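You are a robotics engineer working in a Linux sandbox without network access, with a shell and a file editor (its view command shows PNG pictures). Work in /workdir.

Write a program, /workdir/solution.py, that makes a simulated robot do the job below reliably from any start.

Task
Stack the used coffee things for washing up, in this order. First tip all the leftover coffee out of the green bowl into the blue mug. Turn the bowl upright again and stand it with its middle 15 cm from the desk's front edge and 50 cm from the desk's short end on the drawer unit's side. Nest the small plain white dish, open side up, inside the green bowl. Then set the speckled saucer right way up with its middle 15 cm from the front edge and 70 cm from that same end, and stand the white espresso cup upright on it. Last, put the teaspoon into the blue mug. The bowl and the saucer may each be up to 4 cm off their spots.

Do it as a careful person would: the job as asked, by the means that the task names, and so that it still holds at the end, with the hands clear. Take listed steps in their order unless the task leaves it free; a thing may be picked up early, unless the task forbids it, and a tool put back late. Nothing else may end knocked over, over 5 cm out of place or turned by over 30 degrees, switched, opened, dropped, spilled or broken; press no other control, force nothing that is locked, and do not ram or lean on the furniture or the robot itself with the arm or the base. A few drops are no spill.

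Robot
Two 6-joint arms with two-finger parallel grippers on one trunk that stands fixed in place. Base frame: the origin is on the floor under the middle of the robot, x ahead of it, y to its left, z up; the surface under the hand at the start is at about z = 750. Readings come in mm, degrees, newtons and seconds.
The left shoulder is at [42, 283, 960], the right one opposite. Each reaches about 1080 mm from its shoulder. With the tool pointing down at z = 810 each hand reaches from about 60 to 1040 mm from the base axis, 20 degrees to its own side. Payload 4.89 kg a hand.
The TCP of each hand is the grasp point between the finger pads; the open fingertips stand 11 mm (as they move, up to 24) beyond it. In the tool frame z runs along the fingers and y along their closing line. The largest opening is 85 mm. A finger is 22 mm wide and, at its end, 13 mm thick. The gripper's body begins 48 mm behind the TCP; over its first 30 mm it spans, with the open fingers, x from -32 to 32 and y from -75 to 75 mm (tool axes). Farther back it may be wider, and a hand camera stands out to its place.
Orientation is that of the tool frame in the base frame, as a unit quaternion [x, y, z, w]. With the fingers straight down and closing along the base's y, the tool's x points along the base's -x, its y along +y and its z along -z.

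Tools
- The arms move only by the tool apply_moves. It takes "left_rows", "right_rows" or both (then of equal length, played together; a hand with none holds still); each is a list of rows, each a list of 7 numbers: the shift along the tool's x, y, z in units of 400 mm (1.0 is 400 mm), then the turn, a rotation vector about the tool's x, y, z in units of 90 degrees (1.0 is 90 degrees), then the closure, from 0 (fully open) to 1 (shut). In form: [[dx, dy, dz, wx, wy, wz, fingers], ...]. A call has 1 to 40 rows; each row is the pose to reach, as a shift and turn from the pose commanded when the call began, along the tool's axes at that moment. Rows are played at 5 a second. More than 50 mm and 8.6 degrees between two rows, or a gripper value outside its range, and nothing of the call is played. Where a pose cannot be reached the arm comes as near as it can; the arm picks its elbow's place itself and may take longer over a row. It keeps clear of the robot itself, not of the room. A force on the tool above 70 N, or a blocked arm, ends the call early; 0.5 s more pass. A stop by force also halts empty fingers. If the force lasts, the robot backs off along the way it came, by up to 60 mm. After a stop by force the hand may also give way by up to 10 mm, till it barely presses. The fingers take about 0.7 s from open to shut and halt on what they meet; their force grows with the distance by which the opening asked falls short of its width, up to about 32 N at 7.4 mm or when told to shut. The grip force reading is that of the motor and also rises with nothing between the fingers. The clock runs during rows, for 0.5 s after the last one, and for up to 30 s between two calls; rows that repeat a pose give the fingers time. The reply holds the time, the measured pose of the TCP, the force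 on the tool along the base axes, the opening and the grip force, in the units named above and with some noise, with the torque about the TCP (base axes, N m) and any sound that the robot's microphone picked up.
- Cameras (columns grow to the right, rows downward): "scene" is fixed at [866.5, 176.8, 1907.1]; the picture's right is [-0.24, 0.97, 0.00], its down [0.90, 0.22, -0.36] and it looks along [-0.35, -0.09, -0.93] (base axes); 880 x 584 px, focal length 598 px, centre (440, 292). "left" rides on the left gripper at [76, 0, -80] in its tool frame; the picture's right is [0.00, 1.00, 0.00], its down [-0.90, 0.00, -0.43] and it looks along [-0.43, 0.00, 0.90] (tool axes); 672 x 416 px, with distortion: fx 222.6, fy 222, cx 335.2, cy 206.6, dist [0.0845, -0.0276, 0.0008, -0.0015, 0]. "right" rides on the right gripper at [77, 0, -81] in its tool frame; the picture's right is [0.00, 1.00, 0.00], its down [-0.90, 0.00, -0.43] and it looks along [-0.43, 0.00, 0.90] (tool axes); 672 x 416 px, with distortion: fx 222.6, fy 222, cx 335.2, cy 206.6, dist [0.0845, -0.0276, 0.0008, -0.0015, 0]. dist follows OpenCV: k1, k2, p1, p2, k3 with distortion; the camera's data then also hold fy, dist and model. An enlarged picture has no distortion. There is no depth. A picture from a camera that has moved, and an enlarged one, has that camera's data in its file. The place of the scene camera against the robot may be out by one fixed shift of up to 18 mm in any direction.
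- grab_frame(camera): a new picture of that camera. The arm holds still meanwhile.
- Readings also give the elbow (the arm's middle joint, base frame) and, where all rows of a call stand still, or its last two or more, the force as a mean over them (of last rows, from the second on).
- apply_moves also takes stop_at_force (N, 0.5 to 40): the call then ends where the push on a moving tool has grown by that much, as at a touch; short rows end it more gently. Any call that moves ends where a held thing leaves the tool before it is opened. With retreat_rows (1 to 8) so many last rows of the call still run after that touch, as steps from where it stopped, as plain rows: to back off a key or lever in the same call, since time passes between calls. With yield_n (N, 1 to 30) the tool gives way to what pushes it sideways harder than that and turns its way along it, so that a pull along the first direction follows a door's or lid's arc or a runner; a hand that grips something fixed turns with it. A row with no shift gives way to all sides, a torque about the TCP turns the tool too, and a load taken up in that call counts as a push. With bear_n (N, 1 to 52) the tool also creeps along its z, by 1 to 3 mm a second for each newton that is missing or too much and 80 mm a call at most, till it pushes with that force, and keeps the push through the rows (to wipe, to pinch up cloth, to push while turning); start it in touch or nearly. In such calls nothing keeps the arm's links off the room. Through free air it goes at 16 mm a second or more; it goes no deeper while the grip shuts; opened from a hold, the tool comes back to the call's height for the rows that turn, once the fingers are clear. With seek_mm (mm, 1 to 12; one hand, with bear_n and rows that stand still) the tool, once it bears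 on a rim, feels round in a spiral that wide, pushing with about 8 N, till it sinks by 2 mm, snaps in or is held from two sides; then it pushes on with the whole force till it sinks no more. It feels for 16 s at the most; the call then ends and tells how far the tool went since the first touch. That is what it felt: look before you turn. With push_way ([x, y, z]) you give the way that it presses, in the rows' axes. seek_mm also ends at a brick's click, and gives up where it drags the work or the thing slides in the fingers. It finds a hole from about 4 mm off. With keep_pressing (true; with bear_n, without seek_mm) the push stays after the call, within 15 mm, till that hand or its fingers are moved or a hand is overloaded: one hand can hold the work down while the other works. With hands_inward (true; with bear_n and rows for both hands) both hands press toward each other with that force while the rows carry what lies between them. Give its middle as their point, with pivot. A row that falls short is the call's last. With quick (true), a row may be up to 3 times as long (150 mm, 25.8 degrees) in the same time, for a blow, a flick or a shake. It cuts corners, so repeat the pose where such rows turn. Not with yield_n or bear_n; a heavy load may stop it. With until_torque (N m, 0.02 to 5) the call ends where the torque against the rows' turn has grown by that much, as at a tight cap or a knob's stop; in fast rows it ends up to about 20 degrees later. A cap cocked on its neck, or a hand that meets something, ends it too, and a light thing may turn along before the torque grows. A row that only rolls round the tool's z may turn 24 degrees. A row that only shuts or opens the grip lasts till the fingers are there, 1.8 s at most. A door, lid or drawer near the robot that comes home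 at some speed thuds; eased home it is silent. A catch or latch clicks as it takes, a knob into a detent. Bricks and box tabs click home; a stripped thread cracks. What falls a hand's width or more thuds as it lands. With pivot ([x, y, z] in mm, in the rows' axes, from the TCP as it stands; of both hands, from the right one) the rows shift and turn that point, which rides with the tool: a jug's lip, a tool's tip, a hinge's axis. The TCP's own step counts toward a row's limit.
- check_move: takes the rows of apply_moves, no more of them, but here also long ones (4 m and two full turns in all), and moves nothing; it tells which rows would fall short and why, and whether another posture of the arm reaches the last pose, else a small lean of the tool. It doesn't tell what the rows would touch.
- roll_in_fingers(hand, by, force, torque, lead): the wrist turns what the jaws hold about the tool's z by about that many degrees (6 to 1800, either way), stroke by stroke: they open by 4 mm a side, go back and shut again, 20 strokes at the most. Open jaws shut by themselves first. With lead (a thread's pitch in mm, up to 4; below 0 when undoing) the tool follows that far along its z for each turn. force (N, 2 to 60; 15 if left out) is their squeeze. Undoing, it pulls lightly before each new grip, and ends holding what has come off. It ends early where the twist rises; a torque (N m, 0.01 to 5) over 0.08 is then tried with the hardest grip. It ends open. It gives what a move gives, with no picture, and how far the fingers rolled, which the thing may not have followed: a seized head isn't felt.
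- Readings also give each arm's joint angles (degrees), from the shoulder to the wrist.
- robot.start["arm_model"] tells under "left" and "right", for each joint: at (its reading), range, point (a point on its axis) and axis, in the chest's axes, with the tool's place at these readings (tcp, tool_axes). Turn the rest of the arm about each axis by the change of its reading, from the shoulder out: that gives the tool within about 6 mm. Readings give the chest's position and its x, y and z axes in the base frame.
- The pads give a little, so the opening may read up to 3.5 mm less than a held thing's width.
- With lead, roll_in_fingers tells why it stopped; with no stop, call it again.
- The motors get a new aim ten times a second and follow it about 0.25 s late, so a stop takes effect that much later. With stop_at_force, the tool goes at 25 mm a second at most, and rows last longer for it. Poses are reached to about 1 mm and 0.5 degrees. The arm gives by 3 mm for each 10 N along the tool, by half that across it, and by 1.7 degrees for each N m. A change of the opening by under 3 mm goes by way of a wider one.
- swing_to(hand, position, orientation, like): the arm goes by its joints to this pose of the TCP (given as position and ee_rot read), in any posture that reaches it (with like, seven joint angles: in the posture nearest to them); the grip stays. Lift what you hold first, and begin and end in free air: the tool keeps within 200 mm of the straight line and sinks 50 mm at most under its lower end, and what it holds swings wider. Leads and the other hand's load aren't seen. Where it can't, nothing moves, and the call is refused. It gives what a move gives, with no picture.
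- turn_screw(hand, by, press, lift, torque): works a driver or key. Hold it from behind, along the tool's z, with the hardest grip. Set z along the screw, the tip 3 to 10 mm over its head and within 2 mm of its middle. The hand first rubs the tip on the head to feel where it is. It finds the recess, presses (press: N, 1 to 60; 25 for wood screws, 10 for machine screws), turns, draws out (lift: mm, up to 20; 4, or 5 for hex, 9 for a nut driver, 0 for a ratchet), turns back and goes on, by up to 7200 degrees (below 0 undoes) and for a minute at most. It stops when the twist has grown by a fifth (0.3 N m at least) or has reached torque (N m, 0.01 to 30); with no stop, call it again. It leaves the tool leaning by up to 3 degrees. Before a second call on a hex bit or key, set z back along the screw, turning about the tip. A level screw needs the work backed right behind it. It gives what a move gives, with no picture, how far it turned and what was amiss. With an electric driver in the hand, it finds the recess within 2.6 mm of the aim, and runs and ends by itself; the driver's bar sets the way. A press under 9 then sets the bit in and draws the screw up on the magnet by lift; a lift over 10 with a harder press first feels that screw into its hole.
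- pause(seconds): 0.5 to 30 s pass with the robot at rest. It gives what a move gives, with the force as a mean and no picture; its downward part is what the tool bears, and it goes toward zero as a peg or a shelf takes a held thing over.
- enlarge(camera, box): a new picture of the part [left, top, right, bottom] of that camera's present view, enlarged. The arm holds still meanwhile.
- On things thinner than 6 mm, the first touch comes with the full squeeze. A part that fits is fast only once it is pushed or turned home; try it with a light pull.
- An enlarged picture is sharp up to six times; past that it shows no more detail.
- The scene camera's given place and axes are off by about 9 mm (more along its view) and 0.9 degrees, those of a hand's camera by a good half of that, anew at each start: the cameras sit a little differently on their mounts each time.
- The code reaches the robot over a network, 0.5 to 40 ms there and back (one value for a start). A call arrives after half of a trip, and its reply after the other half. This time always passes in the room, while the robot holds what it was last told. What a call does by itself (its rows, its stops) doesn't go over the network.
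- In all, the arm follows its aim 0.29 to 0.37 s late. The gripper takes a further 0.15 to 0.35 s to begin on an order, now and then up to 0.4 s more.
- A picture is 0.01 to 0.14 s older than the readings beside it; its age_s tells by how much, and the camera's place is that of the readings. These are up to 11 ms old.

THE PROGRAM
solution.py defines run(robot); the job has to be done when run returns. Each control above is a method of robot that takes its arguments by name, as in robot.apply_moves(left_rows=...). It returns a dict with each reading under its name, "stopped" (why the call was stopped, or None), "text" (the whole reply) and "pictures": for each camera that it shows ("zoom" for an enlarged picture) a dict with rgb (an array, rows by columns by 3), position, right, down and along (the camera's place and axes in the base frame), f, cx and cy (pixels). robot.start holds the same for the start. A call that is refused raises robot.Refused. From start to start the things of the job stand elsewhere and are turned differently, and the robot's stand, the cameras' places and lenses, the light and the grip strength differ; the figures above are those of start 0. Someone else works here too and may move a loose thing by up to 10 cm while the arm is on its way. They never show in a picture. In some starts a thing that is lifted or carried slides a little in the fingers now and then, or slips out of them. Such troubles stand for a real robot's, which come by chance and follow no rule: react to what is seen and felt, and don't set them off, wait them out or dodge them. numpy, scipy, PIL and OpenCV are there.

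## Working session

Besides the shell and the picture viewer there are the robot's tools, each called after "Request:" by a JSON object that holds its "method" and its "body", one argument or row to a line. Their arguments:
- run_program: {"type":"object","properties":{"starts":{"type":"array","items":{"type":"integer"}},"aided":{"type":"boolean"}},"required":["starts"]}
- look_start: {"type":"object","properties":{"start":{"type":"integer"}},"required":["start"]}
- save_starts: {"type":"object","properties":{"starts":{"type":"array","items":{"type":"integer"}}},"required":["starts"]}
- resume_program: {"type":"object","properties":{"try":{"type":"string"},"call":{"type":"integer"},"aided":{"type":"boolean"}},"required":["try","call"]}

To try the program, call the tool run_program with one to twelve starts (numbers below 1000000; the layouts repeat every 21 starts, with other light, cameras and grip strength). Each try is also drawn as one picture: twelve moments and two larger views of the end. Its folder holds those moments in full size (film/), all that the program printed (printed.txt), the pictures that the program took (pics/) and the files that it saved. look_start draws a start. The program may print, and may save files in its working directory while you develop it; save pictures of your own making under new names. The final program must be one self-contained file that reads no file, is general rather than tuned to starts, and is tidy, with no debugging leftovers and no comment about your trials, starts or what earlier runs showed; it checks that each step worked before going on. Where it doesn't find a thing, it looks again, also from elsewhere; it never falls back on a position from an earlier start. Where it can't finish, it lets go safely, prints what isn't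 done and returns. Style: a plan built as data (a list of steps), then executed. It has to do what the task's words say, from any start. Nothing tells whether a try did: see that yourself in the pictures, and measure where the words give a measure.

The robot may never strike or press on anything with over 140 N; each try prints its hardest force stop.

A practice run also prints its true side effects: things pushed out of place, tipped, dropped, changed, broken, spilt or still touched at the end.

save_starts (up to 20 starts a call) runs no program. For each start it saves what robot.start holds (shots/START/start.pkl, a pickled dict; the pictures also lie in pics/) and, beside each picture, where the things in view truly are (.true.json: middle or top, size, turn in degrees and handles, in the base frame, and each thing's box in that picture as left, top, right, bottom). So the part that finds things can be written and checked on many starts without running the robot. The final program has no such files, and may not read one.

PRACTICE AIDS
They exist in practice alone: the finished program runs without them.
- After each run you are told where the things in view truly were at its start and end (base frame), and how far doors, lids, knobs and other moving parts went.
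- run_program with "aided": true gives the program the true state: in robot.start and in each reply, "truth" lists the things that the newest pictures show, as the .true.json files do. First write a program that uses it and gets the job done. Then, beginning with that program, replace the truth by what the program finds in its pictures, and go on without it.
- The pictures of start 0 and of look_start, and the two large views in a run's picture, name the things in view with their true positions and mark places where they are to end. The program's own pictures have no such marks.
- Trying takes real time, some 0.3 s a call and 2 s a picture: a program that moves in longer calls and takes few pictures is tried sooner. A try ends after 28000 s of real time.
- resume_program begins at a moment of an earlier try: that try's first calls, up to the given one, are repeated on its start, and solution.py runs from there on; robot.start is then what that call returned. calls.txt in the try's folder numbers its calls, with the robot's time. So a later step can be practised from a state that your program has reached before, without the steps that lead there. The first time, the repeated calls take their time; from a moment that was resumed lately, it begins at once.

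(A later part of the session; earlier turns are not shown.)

```bash
cd /workdir && wc -l parts/* && cat build.sh && cat parts/p1_* parts/p2_* parts/p3_*
```

```text
  103 parts/p1_base.py
   66 parts/p2_things.py
  124 parts/p3_arm.py
  155 parts/p4_view.py
  237 parts/p5_see.py
  147 parts/p6_hand.py
   90 parts/p7_grips.py
  332 parts/p8_cell.py
  224 parts/p9_plan.py
 1478 total
#!/bin/sh
cd /workdir; cat parts/p*.py > solution.py
for f in "$@"; do cat dev/$f.py >> solution.py; done
python -c "import ast;ast.parse(open('solution.py').read())"
"""Stack the used coffee things for washing up.

The job is the list PLAN at the end of this file; run() works through it.
Lengths are in mm and angles in degrees, in the robot's base frame.  A pose is a
4 x 4 matrix; a thing's pose has its origin under its middle and z up its axis.
"""
import contextlib
import copy
import itertools
import math
from collections import Counter
from dataclasses import dataclass

import cv2
import numpy as np
from scipy.ndimage import gaussian_filter
from scipy.optimize import least_squares
from scipy.spatial.transform import Rotation, Slerp

DESK_Z = 750.0
FULL_OPENING = 85.0
X, Y, UP = np.eye(3)


class Trouble(Exception):
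    """Something was not as it should be; the step is taken up again."""


class AwkwardGrip(Trouble):
    """The load cannot be brought to its place the way it is held."""


# ---------------------------------------------------------------- geometry

def unit(v):
    v = np.asarray(v, float)
    return v / np.linalg.norm(v, axis=-1, keepdims=True)


def heading(degrees):
    a = np.radians(degrees)
    return np.stack([np.cos(a), np.sin(a), np.zeros_like(a)], -1)


def bearing(v):
    return math.degrees(math.atan2(v[1], v[0]))


def wrapped(degrees):
    return (degrees + 180.0) % 360.0 - 180.0


def apart(a, b):
    """Level distance between two points."""
    return math.hypot(a[0] - b[0], a[1] - b[1])


def at(point):
    pose = np.eye(4)
    pose[:3, 3] = point
    return pose


def turn(axis, degrees):
    pose = np.eye(4)
    pose[:3, :3] = Rotation.from_rotvec(np.asarray(axis, float) * math.radians(degrees)).as_matrix()
    return pose


def frame(origin, y, z):
    pose = at(origin)
    pose[:3, :3] = np.column_stack([np.cross(y, z), y, z])
    return pose


def placed(pose, points):
    return np.asarray(points, float) @ pose[:3, :3].T + pose[:3, 3]


def inverse(pose):
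    return np.linalg.inv(pose)


def angle_between(a, b):
    """Angle of the turn from pose(s) a to pose(s) b."""
    trace = np.sum(a[..., :3, :3] * b[..., :3, :3], axis=(-1, -2))
    return np.degrees(np.arccos(np.clip((trace - 1) / 2, -1, 1)))


def tilt_of(pose):
    return math.degrees(math.acos(np.clip(pose[2, 2], -1, 1)))


def blend(poses, knots, where):
    """Poses between the given ones, which stand at the rising values `knots`."""
    poses = np.asarray(poses)
    out = np.tile(np.eye(4), (len(where), 1, 1))
    out[:, :3, :3] = Slerp(knots, Rotation.from_matrix(poses[:, :3, :3]))(where).as_matrix()
    for i in range(3):
        out[:, i, 3] = np.interp(where, knots, poses[:, i, 3])
    return out


# ---------------------------------------------------------------- the things and the room

@dataclass(frozen=True)
class Thing:
    """A round piece of crockery: outer radii at rim and foot, and how far a handle stands out."""
    name: str
    rim: float
    foot: float
    height: float
    inside: str = 'white'
    outside: str = 'white'
    handle: float = 0.0

    def outline(self):
        """Points round its rim and foot, and on its handle, which lies along x."""
        ring = heading(np.arange(0, 360, 22.5))
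        grip = X * (self.rim + self.handle) + UP * self.height / 2
        return np.vstack([ring * self.rim + UP * self.height, ring * self.foot, [0, 0, 0], grip])

    def posts(self, pose):
        """Upright tubes (x, y, radius, half the wall's thickness, top) that hold it where it stands."""
        top = pose[2, 3] + self.height
        grips = placed(pose, np.outer([0.2, 0.5, 0.8], X * self.handle) + X * self.rim)
        return [[*pose[:2, 3], self.rim - 2, 2, top]] + [[*p[:2], 0, 8, top - 5] for p in grips if self.handle]


@dataclass(frozen=True)
class Spoon:
    """Its x runs from the end of its handle to the tip of its bowl."""
    name: str
    length: float
    height: float

    def outline(self):
        return np.outer(np.linspace(-0.5, 0.5, 11), X * self.length) + UP * self.height / 3

    def posts(self, pose):
        return [[*p[:2], 0, 15 if i > 6 else 8, p[2] + self.height * 2 / 3]
                for i, p in enumerate(placed(pose, self.outline()))]


BOWL = Thing('green bowl', rim=60.0, foot=50.0, height=58.0, inside='green', outside='green')
MUG = Thing('blue mug', rim=39.0, foot=38.0, height=95.0, outside='blue', handle=38.0)
DISH = Thing('white dish', rim=47.5, foot=43.0, height=31.0)
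SAUCER = Thing('saucer', rim=59.5, foot=25.0, height=16.0)
CUP = Thing('espresso cup', rim=30.5, foot=20.0, height=56.5, handle=24.0)
DARK_CUP = Thing('dark cup', rim=30.5, foot=20.0, height=56.5, outside='dark', handle=24.0)
SPOON = Spoon('teaspoon', length=140.0, height=14.0)
FLOOR = 5.0     # from a piece's foot to its bottom inside

# Tall parts of the room to keep out of.  Each is a range of depth behind the desk's front
# edge, of distance from its end on the drawer side, and of height over its top.
KEEP_OUT = {
    'lamp shade': [(400, 570), (75, 245), (325, 800)],
    'lamp post': [(560, 780), (20, 220), (0, 800)],
    'wall shelf': [(630, 900), (-200, 2000), (560, 1200)],
    'back wall': [(800, 900), (-200, 2000), (0, 1200)],
    'side wall': [(-500, 900), (-300, -130), (0, 1200)],
    'coffee machine': [(550, 900), (970, 1400), (0, 260)],
    'instruments': [(0, 600), (1090, 2000), (0, 70)],
    'monitor': [(450, 900), (1400, 2000), (0, 600)],
}
# The glass jug hardly shows in pictures, so its corner is kept clear too: depth, distance, bearing.
JUG, JUG_CORNER = Thing('glass jug', rim=62.0, foot=60.0, height=210.0, handle=52.0), (688, 402, 110)


# ---------------------------------------------------------------- the arms

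def fingertip(opening):
    """How far the fingertips stand beyond the TCP; they swing forward as they shut."""
    return math.sqrt(57.5 ** 2 - (opening / 2 - 5.7) ** 2) - 33.0


def finger_balls(opening):
    """Balls (x, y, z, radius) round the fingers and their links, in the tool frame."""
    half, tip = opening / 2, fingertip(opening)
    one_side = np.array([[0, half + 4, tip - 8, 10], [0, half + 6, tip - 26, 11],
                         [0, half + 33, -8.5 - 0.3 * opening, 7], [0, half + 27, tip - 54, 13],
                         [0, 45 + opening / 5, -50, 13], [0, 58, -70, 20]])
    return np.vstack([one_side, one_side * [1, -1, 1, 1]])


HAND_BALLS = np.array([[0, 0, -80, 34], [0, 0, -110, 42], [0, 0, -155, 42], [0, 0, -205, 44],
                       [0, 0, -262, 54], [80, 0, -92, 28], [50, 0, -118, 22]], float)
LINK_BALLS = 13     # so many balls stand for an arm's links, which feel no touch
CAMERA = np.array([76.5, 0, -80.5])
TRUNK = np.array([[-150, -560, -960], [178, 560, -148]])     # a box about the chest


def carried(poses, balls):
    """Balls given in the tool frame, in the base frame for each of the poses."""
    centres = balls[:, :3] @ poses[:, :3, :3].transpose(0, 2, 1) + poses[:, None, :3, 3]
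    return np.concatenate([centres, np.broadcast_to(balls[:, 3:], (len(poses), len(balls), 1))], -1)


class Arm:
    """Closed-form kinematics of one arm, elbow up, with sizes from the robot's own model."""

    JOINTS = [0, 1, 3, 4, 5, 6]

    def __init__(self, start, side):
        model = start['arm_model'][side]
        chest = at(start['chest position'])
        point = placed(chest, model['point'])[self.JOINTS]
        axis = unit(np.array(model['axis'])[self.JOINTS])
        tool = frame(placed(chest, model['tcp']), *unit(model['tool_axes'])[1:])
        across = axis[1]
        wrist = point[5] + axis[5] * ((point[4] - point[5]) @ axis[5])
        self.shoulder = np.array([point[0, 0], point[0, 1], point[1, 2]])
        self.offsets = (np.array([point[1], point[2], wrist]) - self.shoulder) @ across
        self.upper, self.fore = np.linalg.norm(np.cross(point[2:4] - point[1:3], across), axis=1)
        self.link = np.linalg.norm(wrist - point[4])
        self.hand = np.linalg.norm(tool[:3, 3] - wrist)
        self.sign = np.sign([axis[0] @ UP, 1, axis[2] @ across, axis[3] @ across,
                             axis[4] @ (wrist - point[4]), axis[5] @ tool[:3, 2]])
        self.range = np.array(model['range'])[self.JOINTS]
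        self.zero = np.array(model['at'])[self.JOINTS] - self.sign * self._angles(tool[None])[0]

    def _angles(self, poses):
        z = poses[:, :3, 2]
        wrist = poses[:, :3, 3] - self.hand * z - self.shoulder
        with np.errstate(invalid='ignore', divide='ignore'):
            swing = (np.arctan2(wrist[:, 1], wrist[:, 0])
                     - np.arcsin(self.offsets[2] / np.hypot(wrist[:, 0], wrist[:, 1])))
            out = heading(np.degrees(swing))
            across = np.cross(UP, out)
            link = unit(np.cross(z, across))
            end = wrist - self.link * link
            far, high = np.sum(end * out, 1), end[:, 2]
            bend = np.arccos((far ** 2 + high ** 2 - self.upper ** 2 - self.fore ** 2)
                             / (2 * self.upper * self.fore))
            lift = np.arctan2(-high, far) - np.arctan2(self.fore * np.sin(bend),
                                                       self.upper + self.fore * np.cos(bend))
            pitch = np.arctan2(-link[:, 2], np.sum(link * out, 1)) - lift - bend
            yaw = -np.arccos(np.sum(z * across, 1))
            x = poses[:, :3, 0]
            roll = np.arctan2(np.sum(x * np.cross(z, link), 1), np.sum(x * link, 1))
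        return np.degrees(np.column_stack([swing, lift, bend, pitch, yaw, roll]))

    def joints(self, poses):
        """Joint readings for each pose; NaN where it is out of reach."""
        middle = self.range.mean(1)
        return middle + wrapped(self.zero + self.sign * self._angles(poses) - middle)

    def balls(self, joints):
        """Balls round the links between shoulder and wrist."""
        angles = (joints - self.zero) * self.sign
        out = heading(angles[:, 0])
        slopes = np.radians(np.cumsum(angles[:, 1:4], 1)).T[:, :, None]
        upper, fore, link = out * np.cos(slopes) - UP * np.sin(slopes)
        elbow = self.shoulder + self.upper * upper
        end = elbow + self.fore * fore
        inner, outer, wrist = (offset * np.cross(UP, out) for offset in self.offsets)
        parts = [(self.shoulder + inner + t * (elbow - self.shoulder), 62) for t in (0.5, 0.75, 1)]
        parts += [(elbow + outer, 66)]
        parts += [(elbow + outer + t * (end - elbow), 60) for t in (0.22, 0.45, 0.68, 0.9, 1.08)]
        parts += [(end + t * wrist, 54) for t in (-0.1, 0.45)]
        parts += [(end + wrist + t * link, 54) for t in (-25, 45)]
        return np.stack([np.column_stack([p, np.full(len(p), r)]) for p, r in parts], 1)

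    def root(self, joints):
        """Balls round the shoulder, for one set of joint readings."""
        inner = self.offsets[0] * heading((joints[0] - self.zero[0]) * self.sign[0] + 90)
        return np.array([[*(self.shoulder + offset), 80] for offset in (-UP * 90, 0, inner)])

    def ease(self, joints):
        """Degrees left before a joint's stop, a stretched elbow or a straight wrist."""
        stops = np.minimum(joints - self.range[:, 0], self.range[:, 1] - joints).min(1)
        straight = np.minimum(np.abs(joints[:, 4]), 180 - np.abs(joints[:, 4])) - 12
        return np.nan_to_num(np.minimum.reduce([stops, straight, joints[:, 2] - 12]), nan=-99.0)


class Obstacles:
    """What an arm has to keep clear of: posts (upright tubes), boxes and balls."""

    def __init__(self, posts, boxes, balls):
        self.posts, self.boxes, self.balls = posts, boxes, balls

    def gap(self, balls):
        """The least gap for each row of balls."""
        p, radius = balls[:, :, None, :3].astype(np.float32), balls[:, :, 3]
        gaps = [np.linalg.norm(p - self.balls[:, :3], axis=-1) - self.balls[:, 3],
                np.linalg.norm(p - np.clip(p, self.boxes[:, 0], self.boxes[:, 1]), axis=-1)]
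        x, y, tube, wall, top = np.float32(self.posts.T)
        aside, above = np.abs(np.hypot(p[..., 0] - x, p[..., 1] - y) - tube) - wall, p[..., 2] - top
        gaps.append(np.hypot(np.maximum(aside, 0), np.maximum(above, 0))
                    + np.minimum(np.maximum(aside, above), 0))
        return np.nan_to_num((np.concatenate(gaps, -1).min(-1) - radius).min(-1), nan=-99.0)
```

```bash
cd /workdir && cat parts/p4_* parts/p5_*
```

```text
# ---------------------------------------------------------------- pictures

def gripper_hulls(opening):
    """Sets of corners in the tool frame whose hulls cover the gripper in its own camera's picture."""
    def block(x, ys, zs):
        return np.array(list(itertools.product((-x, x), ys, zs)))

    half, tip = opening / 2, fingertip(opening)
    one_side = [block(12.5, (half - 1.5, half + 15), (tip + 1.5, tip - 40)),
                np.vstack([block(17, (half - 2, half + 27), (tip - 38, tip - 56)), block(20, (5, 30), [-62])]),
                np.vstack([block(13, (half + 10, half + 26), [tip - 48]), block(13, (48, 77), (-29, -66))])]
    return one_side + [hull * [1, -1, 1] for hull in one_side] + [block(24, (-38, 38), (-50, -62))]


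def ramp(values, none, full):
    return np.clip((values - none) / (full - none), 0, 1).astype(np.float32)


class View:
    """A picture with its camera.  `mount` is how far the camera sits off its given place,
    and `hulls` are sets of points that block the view."""

    def __init__(self, picture, mount=np.zeros(6), hulls=()):
        self.rgb = picture['rgb']
        self.focal = np.array([picture['f'], picture.get('fy') or picture['f']])
        self.centre = np.array([picture['cx'], picture['cy']])
        self.dist = np.zeros(5) if picture.get('dist') is None else np.array(picture['dist'], float)
        along = unit(picture['along'])
        self.given = frame(picture['position'], unit(np.cross(along, picture['right'])), along)
        self.mounted(mount)
        self.free = np.pad(1 - self.cover(hulls, 0)[2:-2, 2:-2], 2)
        self._sort_colours()

    def _sort_colours(self):
        """Grade each pixel against the desk's orange wood, whatever the light and the cast."""
        red, green, blue = np.moveaxis(np.log(cv2.GaussianBlur(self.rgb.astype(np.float32), (0, 0), 0.7) + 8), 2, 0)
        self.tones = np.dstack([green - red, blue - red, (red + green + blue) / 3])
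        wooden = (self.tones[..., 1] < -0.85) & (self.tones[..., 0] < -0.3)
        wood = np.median(self.tones[wooden], 0) if wooden.any() else np.float32([-0.6, -1.45, 4.5])
        greener, bluer = self.tones[..., 0], self.tones[..., 1]
        self.light = self.tones[..., 2] - wood[2]
        self.plain = np.minimum(ramp(bluer / wood[1], 0.68, 0.40), ramp(greener / wood[0], 0.78, 0.48))
        self.unlike_wood = ramp(greener / wood[0], 0.92, 0.62)
        white = self.plain * ramp(self.light, -1.2, -0.6) * ramp(np.maximum(greener, bluer), 0.10, 0.02)
        black = ramp(self.light, -1.3, -1.7)
        self.shades = {'white': white,
                       'green': np.maximum(self.plain * ramp(greener, -0.06, 0.03), black),
                       'blue': self.plain * ramp(bluer - greener, -0.02, 0.12),
                       'dark': ramp(self.light, 0, -0.3) * self.unlike_wood,
                       'black': black}

    def mounted(self, mount):
        self.pose = self.given @ at(mount[:3]) @ turn(mount[3:], 1)
        self.eye = self.pose[:3, 3]

    def without(self, hulls):
        """The same view with these sets of points blocked out."""
        view = copy.copy(self)
        view.free = self.free * (1 - self.cover(hulls, 2))
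        return view

    def cover(self, hulls, margin):
        """An image that is 1 over these sets of points, each grown sideways by the margin."""
        image = np.zeros(self.rgb.shape[:2], np.float32)
        for hull in hulls:
            grown = (hull[:, None] + heading(np.arange(0, 360, 45.0)) * margin).reshape(-1, 3)
            if np.all(self.rays(grown)[:, 2] > 5):
                cv2.fillConvexPoly(image, cv2.convexHull(self.pixels(grown).round().astype(np.int32)), 1)
        return image

    def pixels(self, points):
        local = self.rays(points)
        flat = np.clip(local[..., :2] / np.maximum(local[..., 2:], 1e-3), -9, 9)
        x, y = flat[..., 0], flat[..., 1]
        k1, k2, p1, p2, k3 = self.dist
        r2 = np.minimum(x * x + y * y, 3.0)
        swell = 1 + r2 * (k1 + r2 * (k2 + r2 * k3))
        bent = np.stack([x * swell + 2 * p1 * x * y + p2 * (r2 + 2 * x * x),
                         y * swell + p1 * (r2 + 2 * y * y) + 2 * p2 * x * y], -1)
        return bent * self.focal + self.centre

    def rays(self, points):
        """Directions to the points in the camera's own axes."""
        return (points - self.eye) @ self.pose[:3, :3]

    def hits(self, rays, z):
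        ways = rays @ self.pose[:3, :3].T
        return self.eye + ways * (z - self.eye[2]) / ways[..., 2:]

    def sample(self, image, points):
        """The image's values at a table of points, and 1 where the point is in plain view."""
        where = self.pixels(points).astype(np.float32)
        return (cv2.remap(image, where, None, cv2.INTER_LINEAR, borderMode=cv2.BORDER_REPLICATE),
                cv2.remap(self.free, where, None, cv2.INTER_NEAREST))


def level_grid(middle, reach, pitch, z):
    """A square table of points at height z; x grows down its rows and y along them."""
    steps = np.arange(-round(reach / pitch), round(reach / pitch) + 1) * pitch
    x, y = np.meshgrid(middle[0] + steps, middle[1] + steps, indexing='ij')
    return np.dstack([x, y, np.full_like(x, z, dtype=float)])


def same_spots(a, b, search):
    """Rays of two views to the same marks on the desk, found by matching patches of its top."""
    half, pitch = 13, 1.5
    grid = level_grid((a.hits(UP, DESK_Z) + b.hits(UP, DESK_Z)) / 2, 420, pitch, DESK_Z)
    (one, seen_a), (other, seen_b) = (view.sample(view.light, grid) for view in (a, b))
    one, other = (cv2.GaussianBlur(g, (0, 0), 1) - cv2.GaussianBlur(g, (0, 0), 5) for g in (one, other))
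    reach = half + search
    seen = cv2.erode(np.uint8(seen_a * seen_b), np.ones((2 * half + 9,) * 2, np.uint8))
    seen[:reach] = seen[-reach:] = seen[:, :reach] = seen[:, -reach:] = 0
    marks = cv2.goodFeaturesToTrack(one, 220, 0.002, 12, mask=seen, blockSize=9)
    pairs = []
    for j, i in [] if marks is None else marks[:, 0].astype(int):
        fit = cv2.matchTemplate(other[i - reach:i + reach + 1, j - reach:j + reach + 1],
                                one[i - half:i + half + 1, j - half:j + half + 1], cv2.TM_CCOEFF_NORMED)
        u, v = np.unravel_index(fit.argmax(), fit.shape)
        if fit[u, v] > 0.7 and 0 < min(u, v) and max(u, v) < 2 * search:
            shift = [u + summit(fit[u - 1:u + 2, v]) - search, v + summit(fit[u, v - 1:v + 2]) - search, 0]
            pairs.append([grid[i, j], grid[i, j] + pitch * np.array(shift)])
    pairs = np.reshape(pairs, (-1, 2, 3))
    return a.rays(pairs[:, 0]), b.rays(pairs[:, 1])


def summit(three):
    """Where the peak lies between three samples whose middle one is the highest."""
    return (three[0] - three[2]) / (2 * (three[0] - 2 * three[1] + three[2]) - 1e-9)


def calibrate(views):
    """The mount that makes several views of one hand's camera agree on the desk top."""
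    def misses(mount):
        for view in views:
            view.mounted(mount)
        return np.concatenate([(a.hits(from_a, DESK_Z) - b.hits(from_b, DESK_Z))[:, :2]
                               for a, b, from_a, from_b in matches])

    def softened(mount, scale):
        miss = misses(mount)
        size = np.linalg.norm(miss, axis=1, keepdims=True) + 1e-9
        return np.r_[(miss / size * scale * np.sqrt(np.log1p((size / scale) ** 2))).ravel(),
                     mount / [8, 8, 12, 1, 1, 1]]

    mount = np.zeros(6)
    for search, scales in ((16, (4, 2, 1)), (4, (1, 0.5))):
        matches = [(a, b, *same_spots(a, b, search)) for a, b in itertools.combinations(views, 2)]
        for scale in scales:
            mount = least_squares(softened, mount, args=(scale,)).x
        agreeing = np.sum(np.linalg.norm(misses(mount), axis=1) < 1.2)
    if agreeing < 40:
        raise Trouble('the views of a hand camera do not agree')
    return mount


# ---------------------------------------------------------------- finding things

def mean_under(values, seen, kernel):
    """The mean of the values that are seen under the kernel, and the share that is seen."""
    kernel = np.float32(kernel) / np.sum(kernel)
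    share = cv2.filter2D(seen, -1, kernel, borderType=cv2.BORDER_CONSTANT)
    return cv2.filter2D(values * seen, -1, kernel, borderType=cv2.BORDER_CONSTANT) / np.maximum(share, 0.05), share


def peaks(score, grid, count, spacing):
    """The best places of a table of scores, each with its score."""
    score = score.copy()
    for _ in range(count):
        index = np.unravel_index(score.argmax(), score.shape)
        yield grid[index], score[index]
        score[np.linalg.norm(grid - grid[index], axis=-1) < spacing] = -9


def rim_places(thing, views, near, reach):
    """Places within reach where a disc of the thing's colour and size lies at the height of its rim."""
    pitch = 2.0
    grid = level_grid(near, reach + thing.rim + 10, pitch, near[2] + thing.height)
    radius = np.linalg.norm(level_grid([0, 0], thing.rim + 10, pitch, 0), axis=-1)
    bands = [(0, thing.rim - 8), (thing.rim - 8, thing.rim - 1.5), (thing.rim + 1.5, thing.rim + 8)]
    total, weight = 0, 0.15
    for view in views:
        shade, seen = view.sample(view.shades[thing.inside], grid)
        (core, _), (inner, share), (outer, _) = (
            mean_under(shade, seen, (radius >= a) & (radius < b)) for a, b in bands)
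        vote = ramp(share, 0.35, 0.8)
        total, weight = total + vote * (inner - outer) * (0.5 + core / 2), weight + vote
    within = np.linalg.norm(grid[..., :2] - near[:2], axis=-1) <= reach
    return [(place - UP * thing.height, score)
            for place, score in peaks(total / weight * within, grid, 3, thing.rim)]


def fit_rim(thing, views, pose, axes, play):
    """Move the pose till the rim lies on the pictures' edges.  `play` is how far it is likely to
    shift along and turn about the given axes.  Gives the pose and the share of the rim that shows."""
    def moved(amounts):
        return axes @ at(amounts[:3]) @ turn(amounts[3:], 1) @ inverse(axes) @ pose

    ways = heading(np.arange(0, 360, 4.0))
    offsets = np.arange(-16, 16.1, 0.25)
    circle = ways * thing.rim + UP * thing.height
    chance, total = np.random.default_rng(0), np.zeros(6)
    for _ in range(2):
        now = moved(total * play)
        drifts = np.array([placed(inverse(now) @ moved(total * play + step), circle) - circle for step in np.eye(6)])
        table = placed(now, circle[:, None] + ways[:, None] * offsets[:, None])
        edges, slopes = [], []
        for view in views:
            tones, seen = view.sample(view.tones, table)
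            eye = placed(inverse(now), view.eye) - UP * thing.height
            blur = max(0.5, 0.6 * np.linalg.norm(eye) / view.focal[0]) / 0.25
            steps = np.gradient(gaussian_filter(tones, (40 / thing.rim, blur, 0), mode=('wrap', 'nearest', 'nearest')), axis=1)
            edge = np.linalg.norm(steps * [1, 1, 0.4], axis=-1) * blur
            shown = seen[:, 40:-40].min(1) > 0
            edges.append((edge / (edge + 0.06) * seen)[shown])
            outward = ways + np.outer((thing.rim - ways @ eye) / eye[2], UP)
            slopes.append((np.sum(drifts * outward, -1).T * play)[shown])
        edges, slopes = np.vstack(edges), np.vstack(slopes)
        if len(edges) < 14:
            return pose, 0.0

        def strengths(moves):
            index = np.clip(np.rint((moves @ slopes.T - offsets[0]) / 0.25).astype(int), 0, len(offsets) - 1)
            return edges[np.arange(len(edges)), index]

        best = np.zeros(6)
        for shrink in 0.6 ** np.arange(8):
            moves = np.vstack([best, best + chance.normal(size=(900, 6)) * shrink])
            best = moves[np.argmax(strengths(moves).mean(1) - 0.005 * np.sum((total + moves) ** 2, 1))]
        total = total + best
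    return moved(total * play), np.mean(strengths(best[None]) > 0.3)


def find_handle(thing, views, place):
    """The bearing of the handle, and how plainly it shows in the thing's outside colour."""
    bearings = np.arange(0, 360, 5.0)
    loop = [(0.3, 0.8), (0.6, 0.78), (0.8, 0.65), (0.82, 0.55), (0.75, 0.45)]
    points = np.stack([place + heading(bearings) * (thing.rim + out * thing.handle) + UP * up * thing.height
                       for out, up in loop], 1)
    total, weight = 0.35, 1.0
    for view in views:
        shade, seen = view.sample(view.shades[thing.outside], points)
        seen = seen * (1 - view.sample(view.cover([place + thing.outline()[:-1]], 3), points)[0])
        total, weight = total + (shade * seen).sum(1), weight + seen.sum(1)
    score = gaussian_filter(total / weight, 1, mode='wrap')
    return bearings[score.argmax()], score.max()


def spoon_marks(view, grid):
    """How much each point stands out from the wood about it, as a thin grey or dark thing does."""
    tones, seen = view.sample(view.tones, grid)
    size = 2 * int(22 / (grid[1, 0, 0] - grid[0, 0, 0])) + 1
    about = cv2.medianBlur(np.uint8(np.clip(tones * 30 + 80, 0, 255)), size) / np.float32(30) - 80 / 30
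    greener, bluer, lighter = np.moveaxis(tones - about, 2, 0)
    mark = np.maximum(ramp(bluer + greener, 0.05, 0.7), 0.8 * ramp(-lighter, 0.15, 0.8) * ramp(greener, -0.25, -0.1))
    return np.maximum(mark, view.sample(view.plain, grid)[0]), seen


def find_spoon(views, near, reach):
    """The pose of the spoon on the desk, and how well its outline matches."""
    pitch = 1.25
    grid = level_grid(near, reach + 90, pitch, DESK_Z + SPOON.height / 2)
    marks, seen = np.swapaxes([spoon_marks(view, grid) for view in views], 0, 1)
    marks, seen = (marks * seen).sum(0) / np.maximum(seen.sum(0), 1), seen.max(0)
    ring = heading(np.arange(25, 340, 15.0) + 180) @ [1, 1j, 0]
    oval = ring.real * 22.5 + ring.imag * 14.5j
    shaft = np.arange(-115, -25, 4.0)
    bands = [np.r_[oval * 0.45, oval * 0.85], oval * 1.35,
             np.r_[shaft - 2j, shaft + 2j], np.r_[shaft - 10j, shaft + 10j, -125, -130]]

    def scores(trials):
        """Each trial is the middle of the spoon's bowl, and the spoon's bearing."""
        means = []
        for band in bands:
            points = (trials[:, :2] - grid[0, 0, :2]) @ [[1], [1j]] + np.exp(1j * np.radians(trials[:, 2:])) * band
            where = np.float32(np.dstack([points.imag, points.real]) / pitch)
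            shown = cv2.remap(seen, where, None, cv2.INTER_LINEAR).mean(1)
            means.append(cv2.remap(marks, where, None, cv2.INTER_LINEAR).mean(1) / np.maximum(shown, 0.5))
        return np.sqrt(np.maximum(means[0] - means[1], 0) * np.maximum(means[2] - means[3], 0))

    blobs = cv2.GaussianBlur(marks, (0, 0), 7 / pitch) - cv2.GaussianBlur(marks, (0, 0), 20 / pitch)
    blobs *= np.linalg.norm(grid[..., :2] - near[:2], axis=-1) <= reach + 50
    nearby = np.array(list(itertools.product((-6, -2, 2, 6), (-6, -2, 2, 6), range(0, 360, 3))))
    found, chance = [], np.random.default_rng(0)
    for place, _ in peaks(blobs[::2, ::2], grid[::2, ::2], 10 + int(reach / 5), 18):
        trials = nearby + [*place[:2], 0]
        found.append(trials[scores(trials).argmax()])
    trials = np.array(found)
    for shrink in 0.6 ** np.arange(5):
        best = trials[scores(trials).argmax()]
        trials = np.vstack([best, best + chance.normal(size=(600, 3)) * 3 * shrink])
    return at([*best[:2], DESK_Z]) @ turn(UP, best[2]) @ at(-47.5 * X), scores(best[None])[0]


def rim_filled(thing, views, pose):
    """How much the band just inside the rim is unlike the desk's wood, and the share of it that is in view."""
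    band = placed(pose, heading(np.arange(0, 360, 6.0))[:, None] * (thing.rim - np.arange(3, 9))[:, None]
                  + UP * thing.height)
    filled, seen = np.swapaxes([view.sample(view.unlike_wood, band) for view in views], 0, 1)
    return np.sum(filled * seen) / max(seen.sum(), 1), seen.max(0).mean()


def confirm(thing, views, place, least=0.72):
    """The thing's exact pose if it stands within some mm of the place, else None."""
    pose, share = fit_rim(thing, views, at(place), at(place), np.array([3.5, 3.5, 0, 0, 0, 0]))
    return pose if share > least and rim_filled(thing, views, pose)[0] > 0.6 else None


def find(thing, views, expected, reach):
    """The pose of the thing if the views show it within reach of where it is expected, else None.
    The two cups are told apart by their handles."""
    near = expected[:3, 3]
    if thing is SPOON:
        pose, score = find_spoon(views, near, reach)
        return pose if score > 0.5 else None
    white_on_white = thing is CUP and near[2] > DESK_Z + 1
    pose = confirm(thing, views, near, 0.53) if white_on_white else confirm(thing, views, near)
    if pose is None:
        poses = (confirm(thing, views, place) for place, score in rim_places(thing, views, near, reach) if score > 0.25)
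        pose = next((pose for pose in poses if pose is not None and (
            thing not in (CUP, DARK_CUP) or (find_handle(CUP, views, pose[:3, 3])[1] > 0.47) == (thing is CUP))), None)
    if pose is None:
        return None
    angle, plainly = find_handle(thing, views, pose[:3, 3]) if thing.handle else (0, 0)
    return pose @ turn(UP, angle if plainly > (0.25 if thing is DARK_CUP else 0.47) else bearing(expected[:3, 0]))


def is_empty(bowl, view, pose):
    """True if the part of the bowl's bottom that is in view shows no pool of dark brown."""
    eye = placed(inverse(pose), view.eye)
    bottom = level_grid([0, 0], bowl.foot, 2, FLOOR + 2)
    at_rim = bottom + (eye - bottom) * (bowl.height - FLOOR) / (eye[2] - FLOOR)
    tones, seen = view.sample(view.tones, placed(pose, bottom))
    seen = ((seen > 0) & (np.linalg.norm(bottom[..., :2], axis=-1) < bowl.foot - 12)
            & (np.linalg.norm(at_rim[..., :2], axis=-1) < bowl.rim - 7))
    far_wall = heading(bearing(-eye) + np.arange(-60, 61, 5.0)[None]) * (bowl.rim - 6) + UP * (bowl.height - 14)
    wall = np.median(view.sample(view.tones, placed(pose, far_wall))[0][0], 0)
    greener, _, lighter = (tones[seen] - wall).T
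    return seen.any() and np.mean((lighter < -0.45) & (greener < -0.18)) < 0.2


def spoon_in(mug, view, place):
    """How plainly a thin bar shows that rises from the mug's bottom and leans out over its rim."""
    steps = np.r_[np.linspace(0.55, 0.9, 12), np.linspace(1.1, 1.25, 6)]
    ways = heading(np.arange(0, 360, 2.0))
    best = 0.0
    for back, side in itertools.product((10, 25), (-12, -6, 0, 6, 12)):
        foot = place + UP * FLOOR - ways * back + np.cross(UP, ways) * side
        rise = place + ways * (mug.rim - 5) + UP * mug.height - foot
        bar = foot[:, None] + rise[:, None] * steps[:, None]
        across = unit(np.cross(rise, bar[:, -1] - view.eye))[:, None] * 6.5
        (middle, seen), (one, _), (other, _) = (view.sample(view.tones, bar + across * k) for k in (0, 1, -1))
        ridge = np.sqrt(np.maximum(np.sum((middle - one) * (middle - other), -1), 0)) * seen
        best = max(best, np.minimum(np.median(ridge[:, :12], 1), np.median(ridge[:, 12:], 1)).max())
    return best


def find_corner(views):
    """The x of the desk's front edge and the y of its end on the drawer side, the robot's left."""
    grid = level_grid([450, 450], 330, 1.5, DESK_Z)
    wood, seen = np.swapaxes([view.sample(ramp(view.tones[..., 1], -0.6, -1.0) * (1 - view.shades['black']), grid)
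                              for view in views], 0, 1)
    wood = np.where(seen > 0, wood, 1).min(0) * seen.max(0)
    sums = cv2.integral(wood - 0.5 * seen.max(0))
    i, j = np.unravel_index((sums[-1] - sums).argmax(), sums.shape)
    if min(i, j) < 10 or max(i, j) > len(grid) - 10:
        raise Trouble("the desk's corner is not in view")
    return grid[i, j, :2] - 0.75


def find_clutter(views, corner, known):
    """Posts over whatever stands on the desk beside the known things.
    A place counts as filled up to the height at which the views see bare desk through it."""
    grid = level_grid([corner[0] + 395, corner[1] - 720], 380, 5.0, DESK_Z)
    outlines = [placed(pose, thing.outline()) for thing, pose in known.items()]
    layers = []
    for view in views:
        filled = np.maximum(view.plain * ramp(view.light, 0.6, 0.35), ramp(view.light, -0.9, -1.3))
        layers.append((view, np.dstack([filled, 1 - view.cover(outlines, 12)])))
    top, standing = np.zeros(grid.shape[:2], np.float32), True
    for height in (4, 14, 24, 34, 44, 54):
        bare = seen = 0
        for view, layer in layers:
            values, shown = view.sample(layer, grid + UP * height)
            shown = shown * values[..., 1]
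            bare, seen = bare + shown * (values[..., 0] < 0.3), seen + shown
        standing = standing & (bare <= 0.2 * seen) & (seen > 1)
        top[standing] = height + 8
    top = cv2.dilate(cv2.morphologyEx(top, cv2.MORPH_OPEN, np.ones((2, 2))), np.ones((3, 3)))[1::3, 1::3]
    places = grid[1::3, 1::3][top > 0]
    return np.column_stack([places[:, :2], np.tile([0, 9], (len(places), 1)), DESK_Z + top[top > 0]])
```

```bash
cd /workdir && cat parts/p6_* parts/p7_*
```

```text
# ---------------------------------------------------------------- moving a hand

BRISK, STEADY, GENTLE, CREEP = (40, 7.5), (24, 5.0), (9, 2.5), (4, 1.5)     # mm and degrees a row


def raised(poses, by):
    poses = np.array(poses)
    poses[..., 2, 3] += by
    return poses


class Hand:
    """One arm with its gripper and its camera."""

    def __init__(self, cell, side):
        self.cell, self.side = cell, side
        self.arm = Arm(cell.readings, side)
        self.opening = FULL_OPENING
        self.mount = np.zeros(6)
        self.load = self.grip = self.held = None    # the thing, its Grip, its pose in the tool frame

    def reading(self, name):
        return self.cell.readings[f'{self.side}_{name}']

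    @property
    def pose(self):
        pose = at(self.reading('position'))
        pose[:3, :3] = Rotation.from_quat(self.reading('ee_rot')).as_matrix()
        return pose

    def bears(self):
        """The weight on the tool, in newtons."""
        return -self.cell.call('pause', seconds=1)[f'{self.side}_mean force'][2]

    def snap(self):
        """A picture, with the gripper's outline in it."""
        picture = self.cell.call('grab_frame', camera=self.side)['pictures'][self.side]
        return picture, [placed(self.pose, hull) for hull in gripper_hulls(self.reading('width'))]

    def look(self, hulls=()):
        picture, gripper = self.snap()
        return View(picture, self.mount, [*gripper, *hulls])

    def balls(self, poses, opening):
        """Balls round arm, hand, fingers and load at each pose, and the joint readings there."""
        parts = [HAND_BALLS, finger_balls(opening)]
        if self.load:
            points = placed(self.held, self.load.outline() - UP * self.grip.droop)
            parts.append(np.column_stack([points, np.full(len(points), 2.0)]))
        joints = self.arm.joints(poses)
        return np.concatenate([self.arm.balls(joints), carried(poses, np.vstack(parts))], 1), joints

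    def _play(self, poses, touch=None):
        """One call through the poses; True if it ended at the touch that was asked for."""
        steps = inverse(self.pose) @ poses
        rows = np.column_stack([steps[:, :3, 3] / 400,
                                Rotation.from_matrix(steps[:, :3, :3]).as_rotvec(degrees=True) / 90,
                                np.full(len(poses), 1 - self.opening / FULL_OPENING)])
        options = {'stop_at_force': touch} if touch else {}
        stopped = self.cell.call('apply_moves', **{f'{self.side}_rows': rows.tolist()}, **options)['stopped']
        if stopped and not (touch and 'as much as was asked' in stopped):
            raise Trouble(stopped)
        return bool(stopped)

    def follow(self, path, pace, touch=None):
        """Go through the poses, easing in and out; True if a touch ended it."""
        path = np.concatenate([self.pose[None], np.reshape(path, (-1, 4, 4))])
        shifts = np.linalg.norm(np.diff(path[:, :3, 3], axis=0), axis=1)
        angles = angle_between(path[:-1], path[1:])
        efforts = np.maximum(shifts / pace[0], angles / pace[1]) + 1e-6
        knots = np.r_[0, np.cumsum(efforts)]
        calls = np.r_[0, np.cumsum(np.maximum(efforts / 37, angles / 160))]
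        cuts = np.interp(np.linspace(0, calls[-1], math.ceil(calls[-1]) + 1), calls, knots)
        for begin, end in zip(cuts, cuts[1:]):
            count = math.ceil(end - begin) + (2 if end - begin > 1 else 0)
            speeds = np.minimum(np.minimum(np.arange(count), np.arange(count)[::-1]) + 1, 3)
            where = np.minimum(begin + (end - begin) * np.cumsum(speeds) / speeds.sum(), knots[-1])
            if self._play(blend(path, knots, where), touch):
                return True
        if np.linalg.norm(self.pose[:3, 3] - path[-1, :3, 3]) > 7 + shifts.sum() / 80:
            raise Trouble(f'the {self.side} hand fell short of its aim')
        return False

    def set_fingers(self, opening):
        self.opening = opening
        self._play(self.pose[None])

    def _sweeps(self, goal):
        """Ways to the goal, each with its cost.  They turn about the upright either way round,
        evenly, late or early, and go straight or bowed."""
        here = self.pose
        quat = Rotation.from_matrix(goal[:3, :3] @ here[:3, :3].T).as_quat()
        twist = wrapped(2 * math.degrees(math.atan2(quat[2], quat[3])))
        shift = goal[:3, 3] - here[:3, 3]
        aside = heading(bearing(shift) + 90)
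        for lag, spin in itertools.product((0, 1, -1), (twist, twist - math.copysign(360, twist))):
            share = np.linspace(0, 1, int(max(np.linalg.norm(shift) / 14, abs(spin) / 5) * (1 + abs(lag))) + 12)
            turned = share - lag * share * (1 - share)
            path = np.array([turn(UP, spin * s) for s in turned]) @ blend([here, turn(UP, -spin) @ goal], [0, 1], turned)
            moved = share + lag * share * (1 - share)
            for bow in (0, -60, 60, -140, 140, -260, 260):
                path[:, :3, 3] = here[:3, 3] + np.outer(moved, shift) + np.outer(np.sin(moved * np.pi), aside * bow)
                yield path.copy(), abs(bow) + abs(spin) + 150 * abs(lag)

    def _gaps(self, path, obstacles):
        balls, joints = self.balls(path, self.reading('width'))
        gaps = np.minimum(obstacles.gap(balls), (balls[..., 2] - balls[..., 3]).min(1) - DESK_Z)
        sound = (self.arm.ease(joints) > -4) & (np.abs(np.diff(joints, axis=0, prepend=joints[:1])).max(1) < 45)
        return np.where(sound, gaps, -99.0)

    def route(self, goal):
        """The cheapest clear way to the goal; it rises only as far as it has to."""
        obstacles = self.cell.obstacles(self)
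        margin = 16.0 if self.load else 30.0
        first, last = (self._gaps(pose[None], obstacles)[0] for pose in (self.pose, goal))
        lifts = np.array([0, 15, 30, 50, 75, 110, 160])
        best, least = None, np.inf
        for path, detour in self._sweeps(goal):
            if detour >= least:
                continue
            gone = np.r_[0, np.cumsum(np.linalg.norm(np.diff(path[:, :3, 3], axis=0), axis=1) + 2)]
            wanted = np.minimum(margin, np.minimum(first + gone / 5, last + (gone[-1] - gone) / 5) - 1)
            clear = np.array([self._gaps(raised(path, lift), obstacles) >= wanted for lift in lifts])
            if not clear.any(0).all():
                continue
            need = lifts[clear.argmax(0)]
            rise = (need - 0.7 * np.maximum(np.abs(gone[:, None] - gone) - 20, 0)).max(1)
            path = raised(path, rise)
            cost = detour + 3 * rise.mean()
            if cost < least and np.all(self._gaps(path, obstacles) >= wanted - 4):
                best, least = np.concatenate([path, goal[None]]), cost
        return best

    def travel(self, goal):
        """Go to the goal through free air, by way of the hand's place of rest if need be."""
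        pace = STEADY if self.load else BRISK
        path = self.route(goal)
        if path is None and not self.load:
            path = self.route(self.cell.rest(self))
            if path is not None:
                self.follow(path, pace)
                path = self.route(goal)
        if path is None:
            raise Trouble(f'the {self.side} hand finds no clear way')
        self.follow(path, pace)


# ---------------------------------------------------------------- ways to take hold

ALL_ROUND = np.arange(0, 360, 15.0)


@dataclass
class Grip:
    """Tool poses in the thing's frame, and what the fingers do there."""
    pose: np.ndarray        # where the fingers take hold
    entry: np.ndarray       # from where they move in
    opening: float          # on the way in and out
    squeeze: float          # the opening asked for in order to hold
    widths: tuple           # between these readings the thing is held
    cost: float = 0.0
    spins: np.ndarray = None    # turns about the thing's axis at which the grip may be taken
    on_desk: bool = False       # the fingertips feel for the desk before they move in
    felt: bool = True           # the reading of the opening tells whether the thing is still there
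    shove: float = 0.0          # how far the thing slides away from the fingers as they move in
    droop: float = 0.0          # how far its free side sinks once it is lifted

    @property
    def hover(self):
        """From here the camera sees the whole thing."""
        return raised(self.entry @ at(-45 * UP), 35)


def downward(point, yaw=0.0, lean=0.0):
    """The tool at a point, fingers down, closing along y before the yaw, leaning to point along x."""
    return at(point) @ turn(UP, yaw) @ turn(Y, -lean) @ frame([0, 0, 0], Y, -UP)


def rim_grips(thing, depth):
    """One finger inside the wall and one outside, the fingertips that far under the rim."""
    wall = at([thing.rim - 1.5, 0, thing.height]) @ turn(Y, bearing([thing.height, thing.rim - thing.foot]))
    for yaw, lean in itertools.product((90, -90), (0, 20, -20)):
        pose = wall @ downward([0, 0, fingertip(4) - depth], yaw, lean)
        yield Grip(pose, pose @ at(-(depth + 12) * UP), 34, 0, (0.8, 11), abs(lean) / 3, ALL_ROUND)


def inside_grips(thing):
    """Both fingers inside, spread against the wall, so that nothing stands out beyond the rim."""
    spread = 2 * thing.rim - 28
    for lean in (0, 15, -15, 30, -30, 42, -42):
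        tips = [16 * math.tan(math.radians(lean)), 0, thing.height - 18 + abs(lean) / 25]
        pose = downward(tips, 0, lean) @ at(-fingertip(spread) * UP)
        yield Grip(pose, raised(pose, 38), 45, spread, (spread - 9, spread + 8), abs(lean) / 3, ALL_ROUND, felt=False)


def body_grips(thing):
    """Across the body, clear of the handle."""
    spins = np.r_[-45:46:15, 135:226:15]
    for lean in (0, 18, -18, 33, -33):
        pose = downward(UP * (thing.height - 13), 0, lean)
        yield Grip(pose, pose @ at(-42 * UP), 80, 0, (2 * thing.rim - 10, 2 * thing.rim + 5), abs(lean) / 5, spins)


def edge_grips(thing):
    """Slanting, with the lower finger slid along the desk under the edge."""
    opening, slant = 30.0, 50.0
    for yaw in (90, -90):
        tool = turn(Y, slant) @ downward([0, 0, 0], yaw)
        lower_tip = placed(tool, [0, -math.copysign(opening / 2, yaw), fingertip(opening)])
        pose = at([thing.rim - 12, 0, 9] - lower_tip) @ tool
        yield Grip(pose, at([21, 0, 10]) @ pose, opening, 0, (0.6, 12), 0, ALL_ROUND,
                   on_desk=True, shove=7, droop=30)


def handle_grips(spoon):
    """Across the spoon's handle, for choice near its end and leaning toward its bowl."""
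    for from_end, lean, cant, roll in itertools.product((52, 70), (30, 15, 0, -15, -30), (0, 8, -8), (0, 180)):
        tips = at([from_end - spoon.length / 2, 0, 2 + abs(lean) / 5.5 + abs(cant) / 3]) @ turn(X, cant)
        pose = tips @ downward([0, 0, 0], 0, lean) @ at(-fingertip(24) * UP) @ turn(UP, roll)
        cost = (30 - lean) / 5 + abs(cant) + (from_end - 52) / 3
        yield Grip(pose, raised(pose, 12), 24, 0, (2, 14), cost, np.zeros(1), on_desk=True)


GRIPS = {BOWL: list(rim_grips(BOWL, 30)), DISH: list(inside_grips(DISH)), SAUCER: list(edge_grips(SAUCER)),
         CUP: list(body_grips(CUP)), SPOON: list(handle_grips(SPOON))}


def spun(pose, spins, poses):
    """For each spin about the upright of `pose`, the row of poses given in its frame."""
    return np.array([pose @ turn(UP, spin) @ np.array(poses) for spin in spins])


def ways_down(thing, place):
    """Ways for the thing to come down on a place of the desk."""
    return spun(at(place), ALL_ROUND, [at(UP * (28 + GRIPS[thing][0].droop)), np.eye(4)])
```

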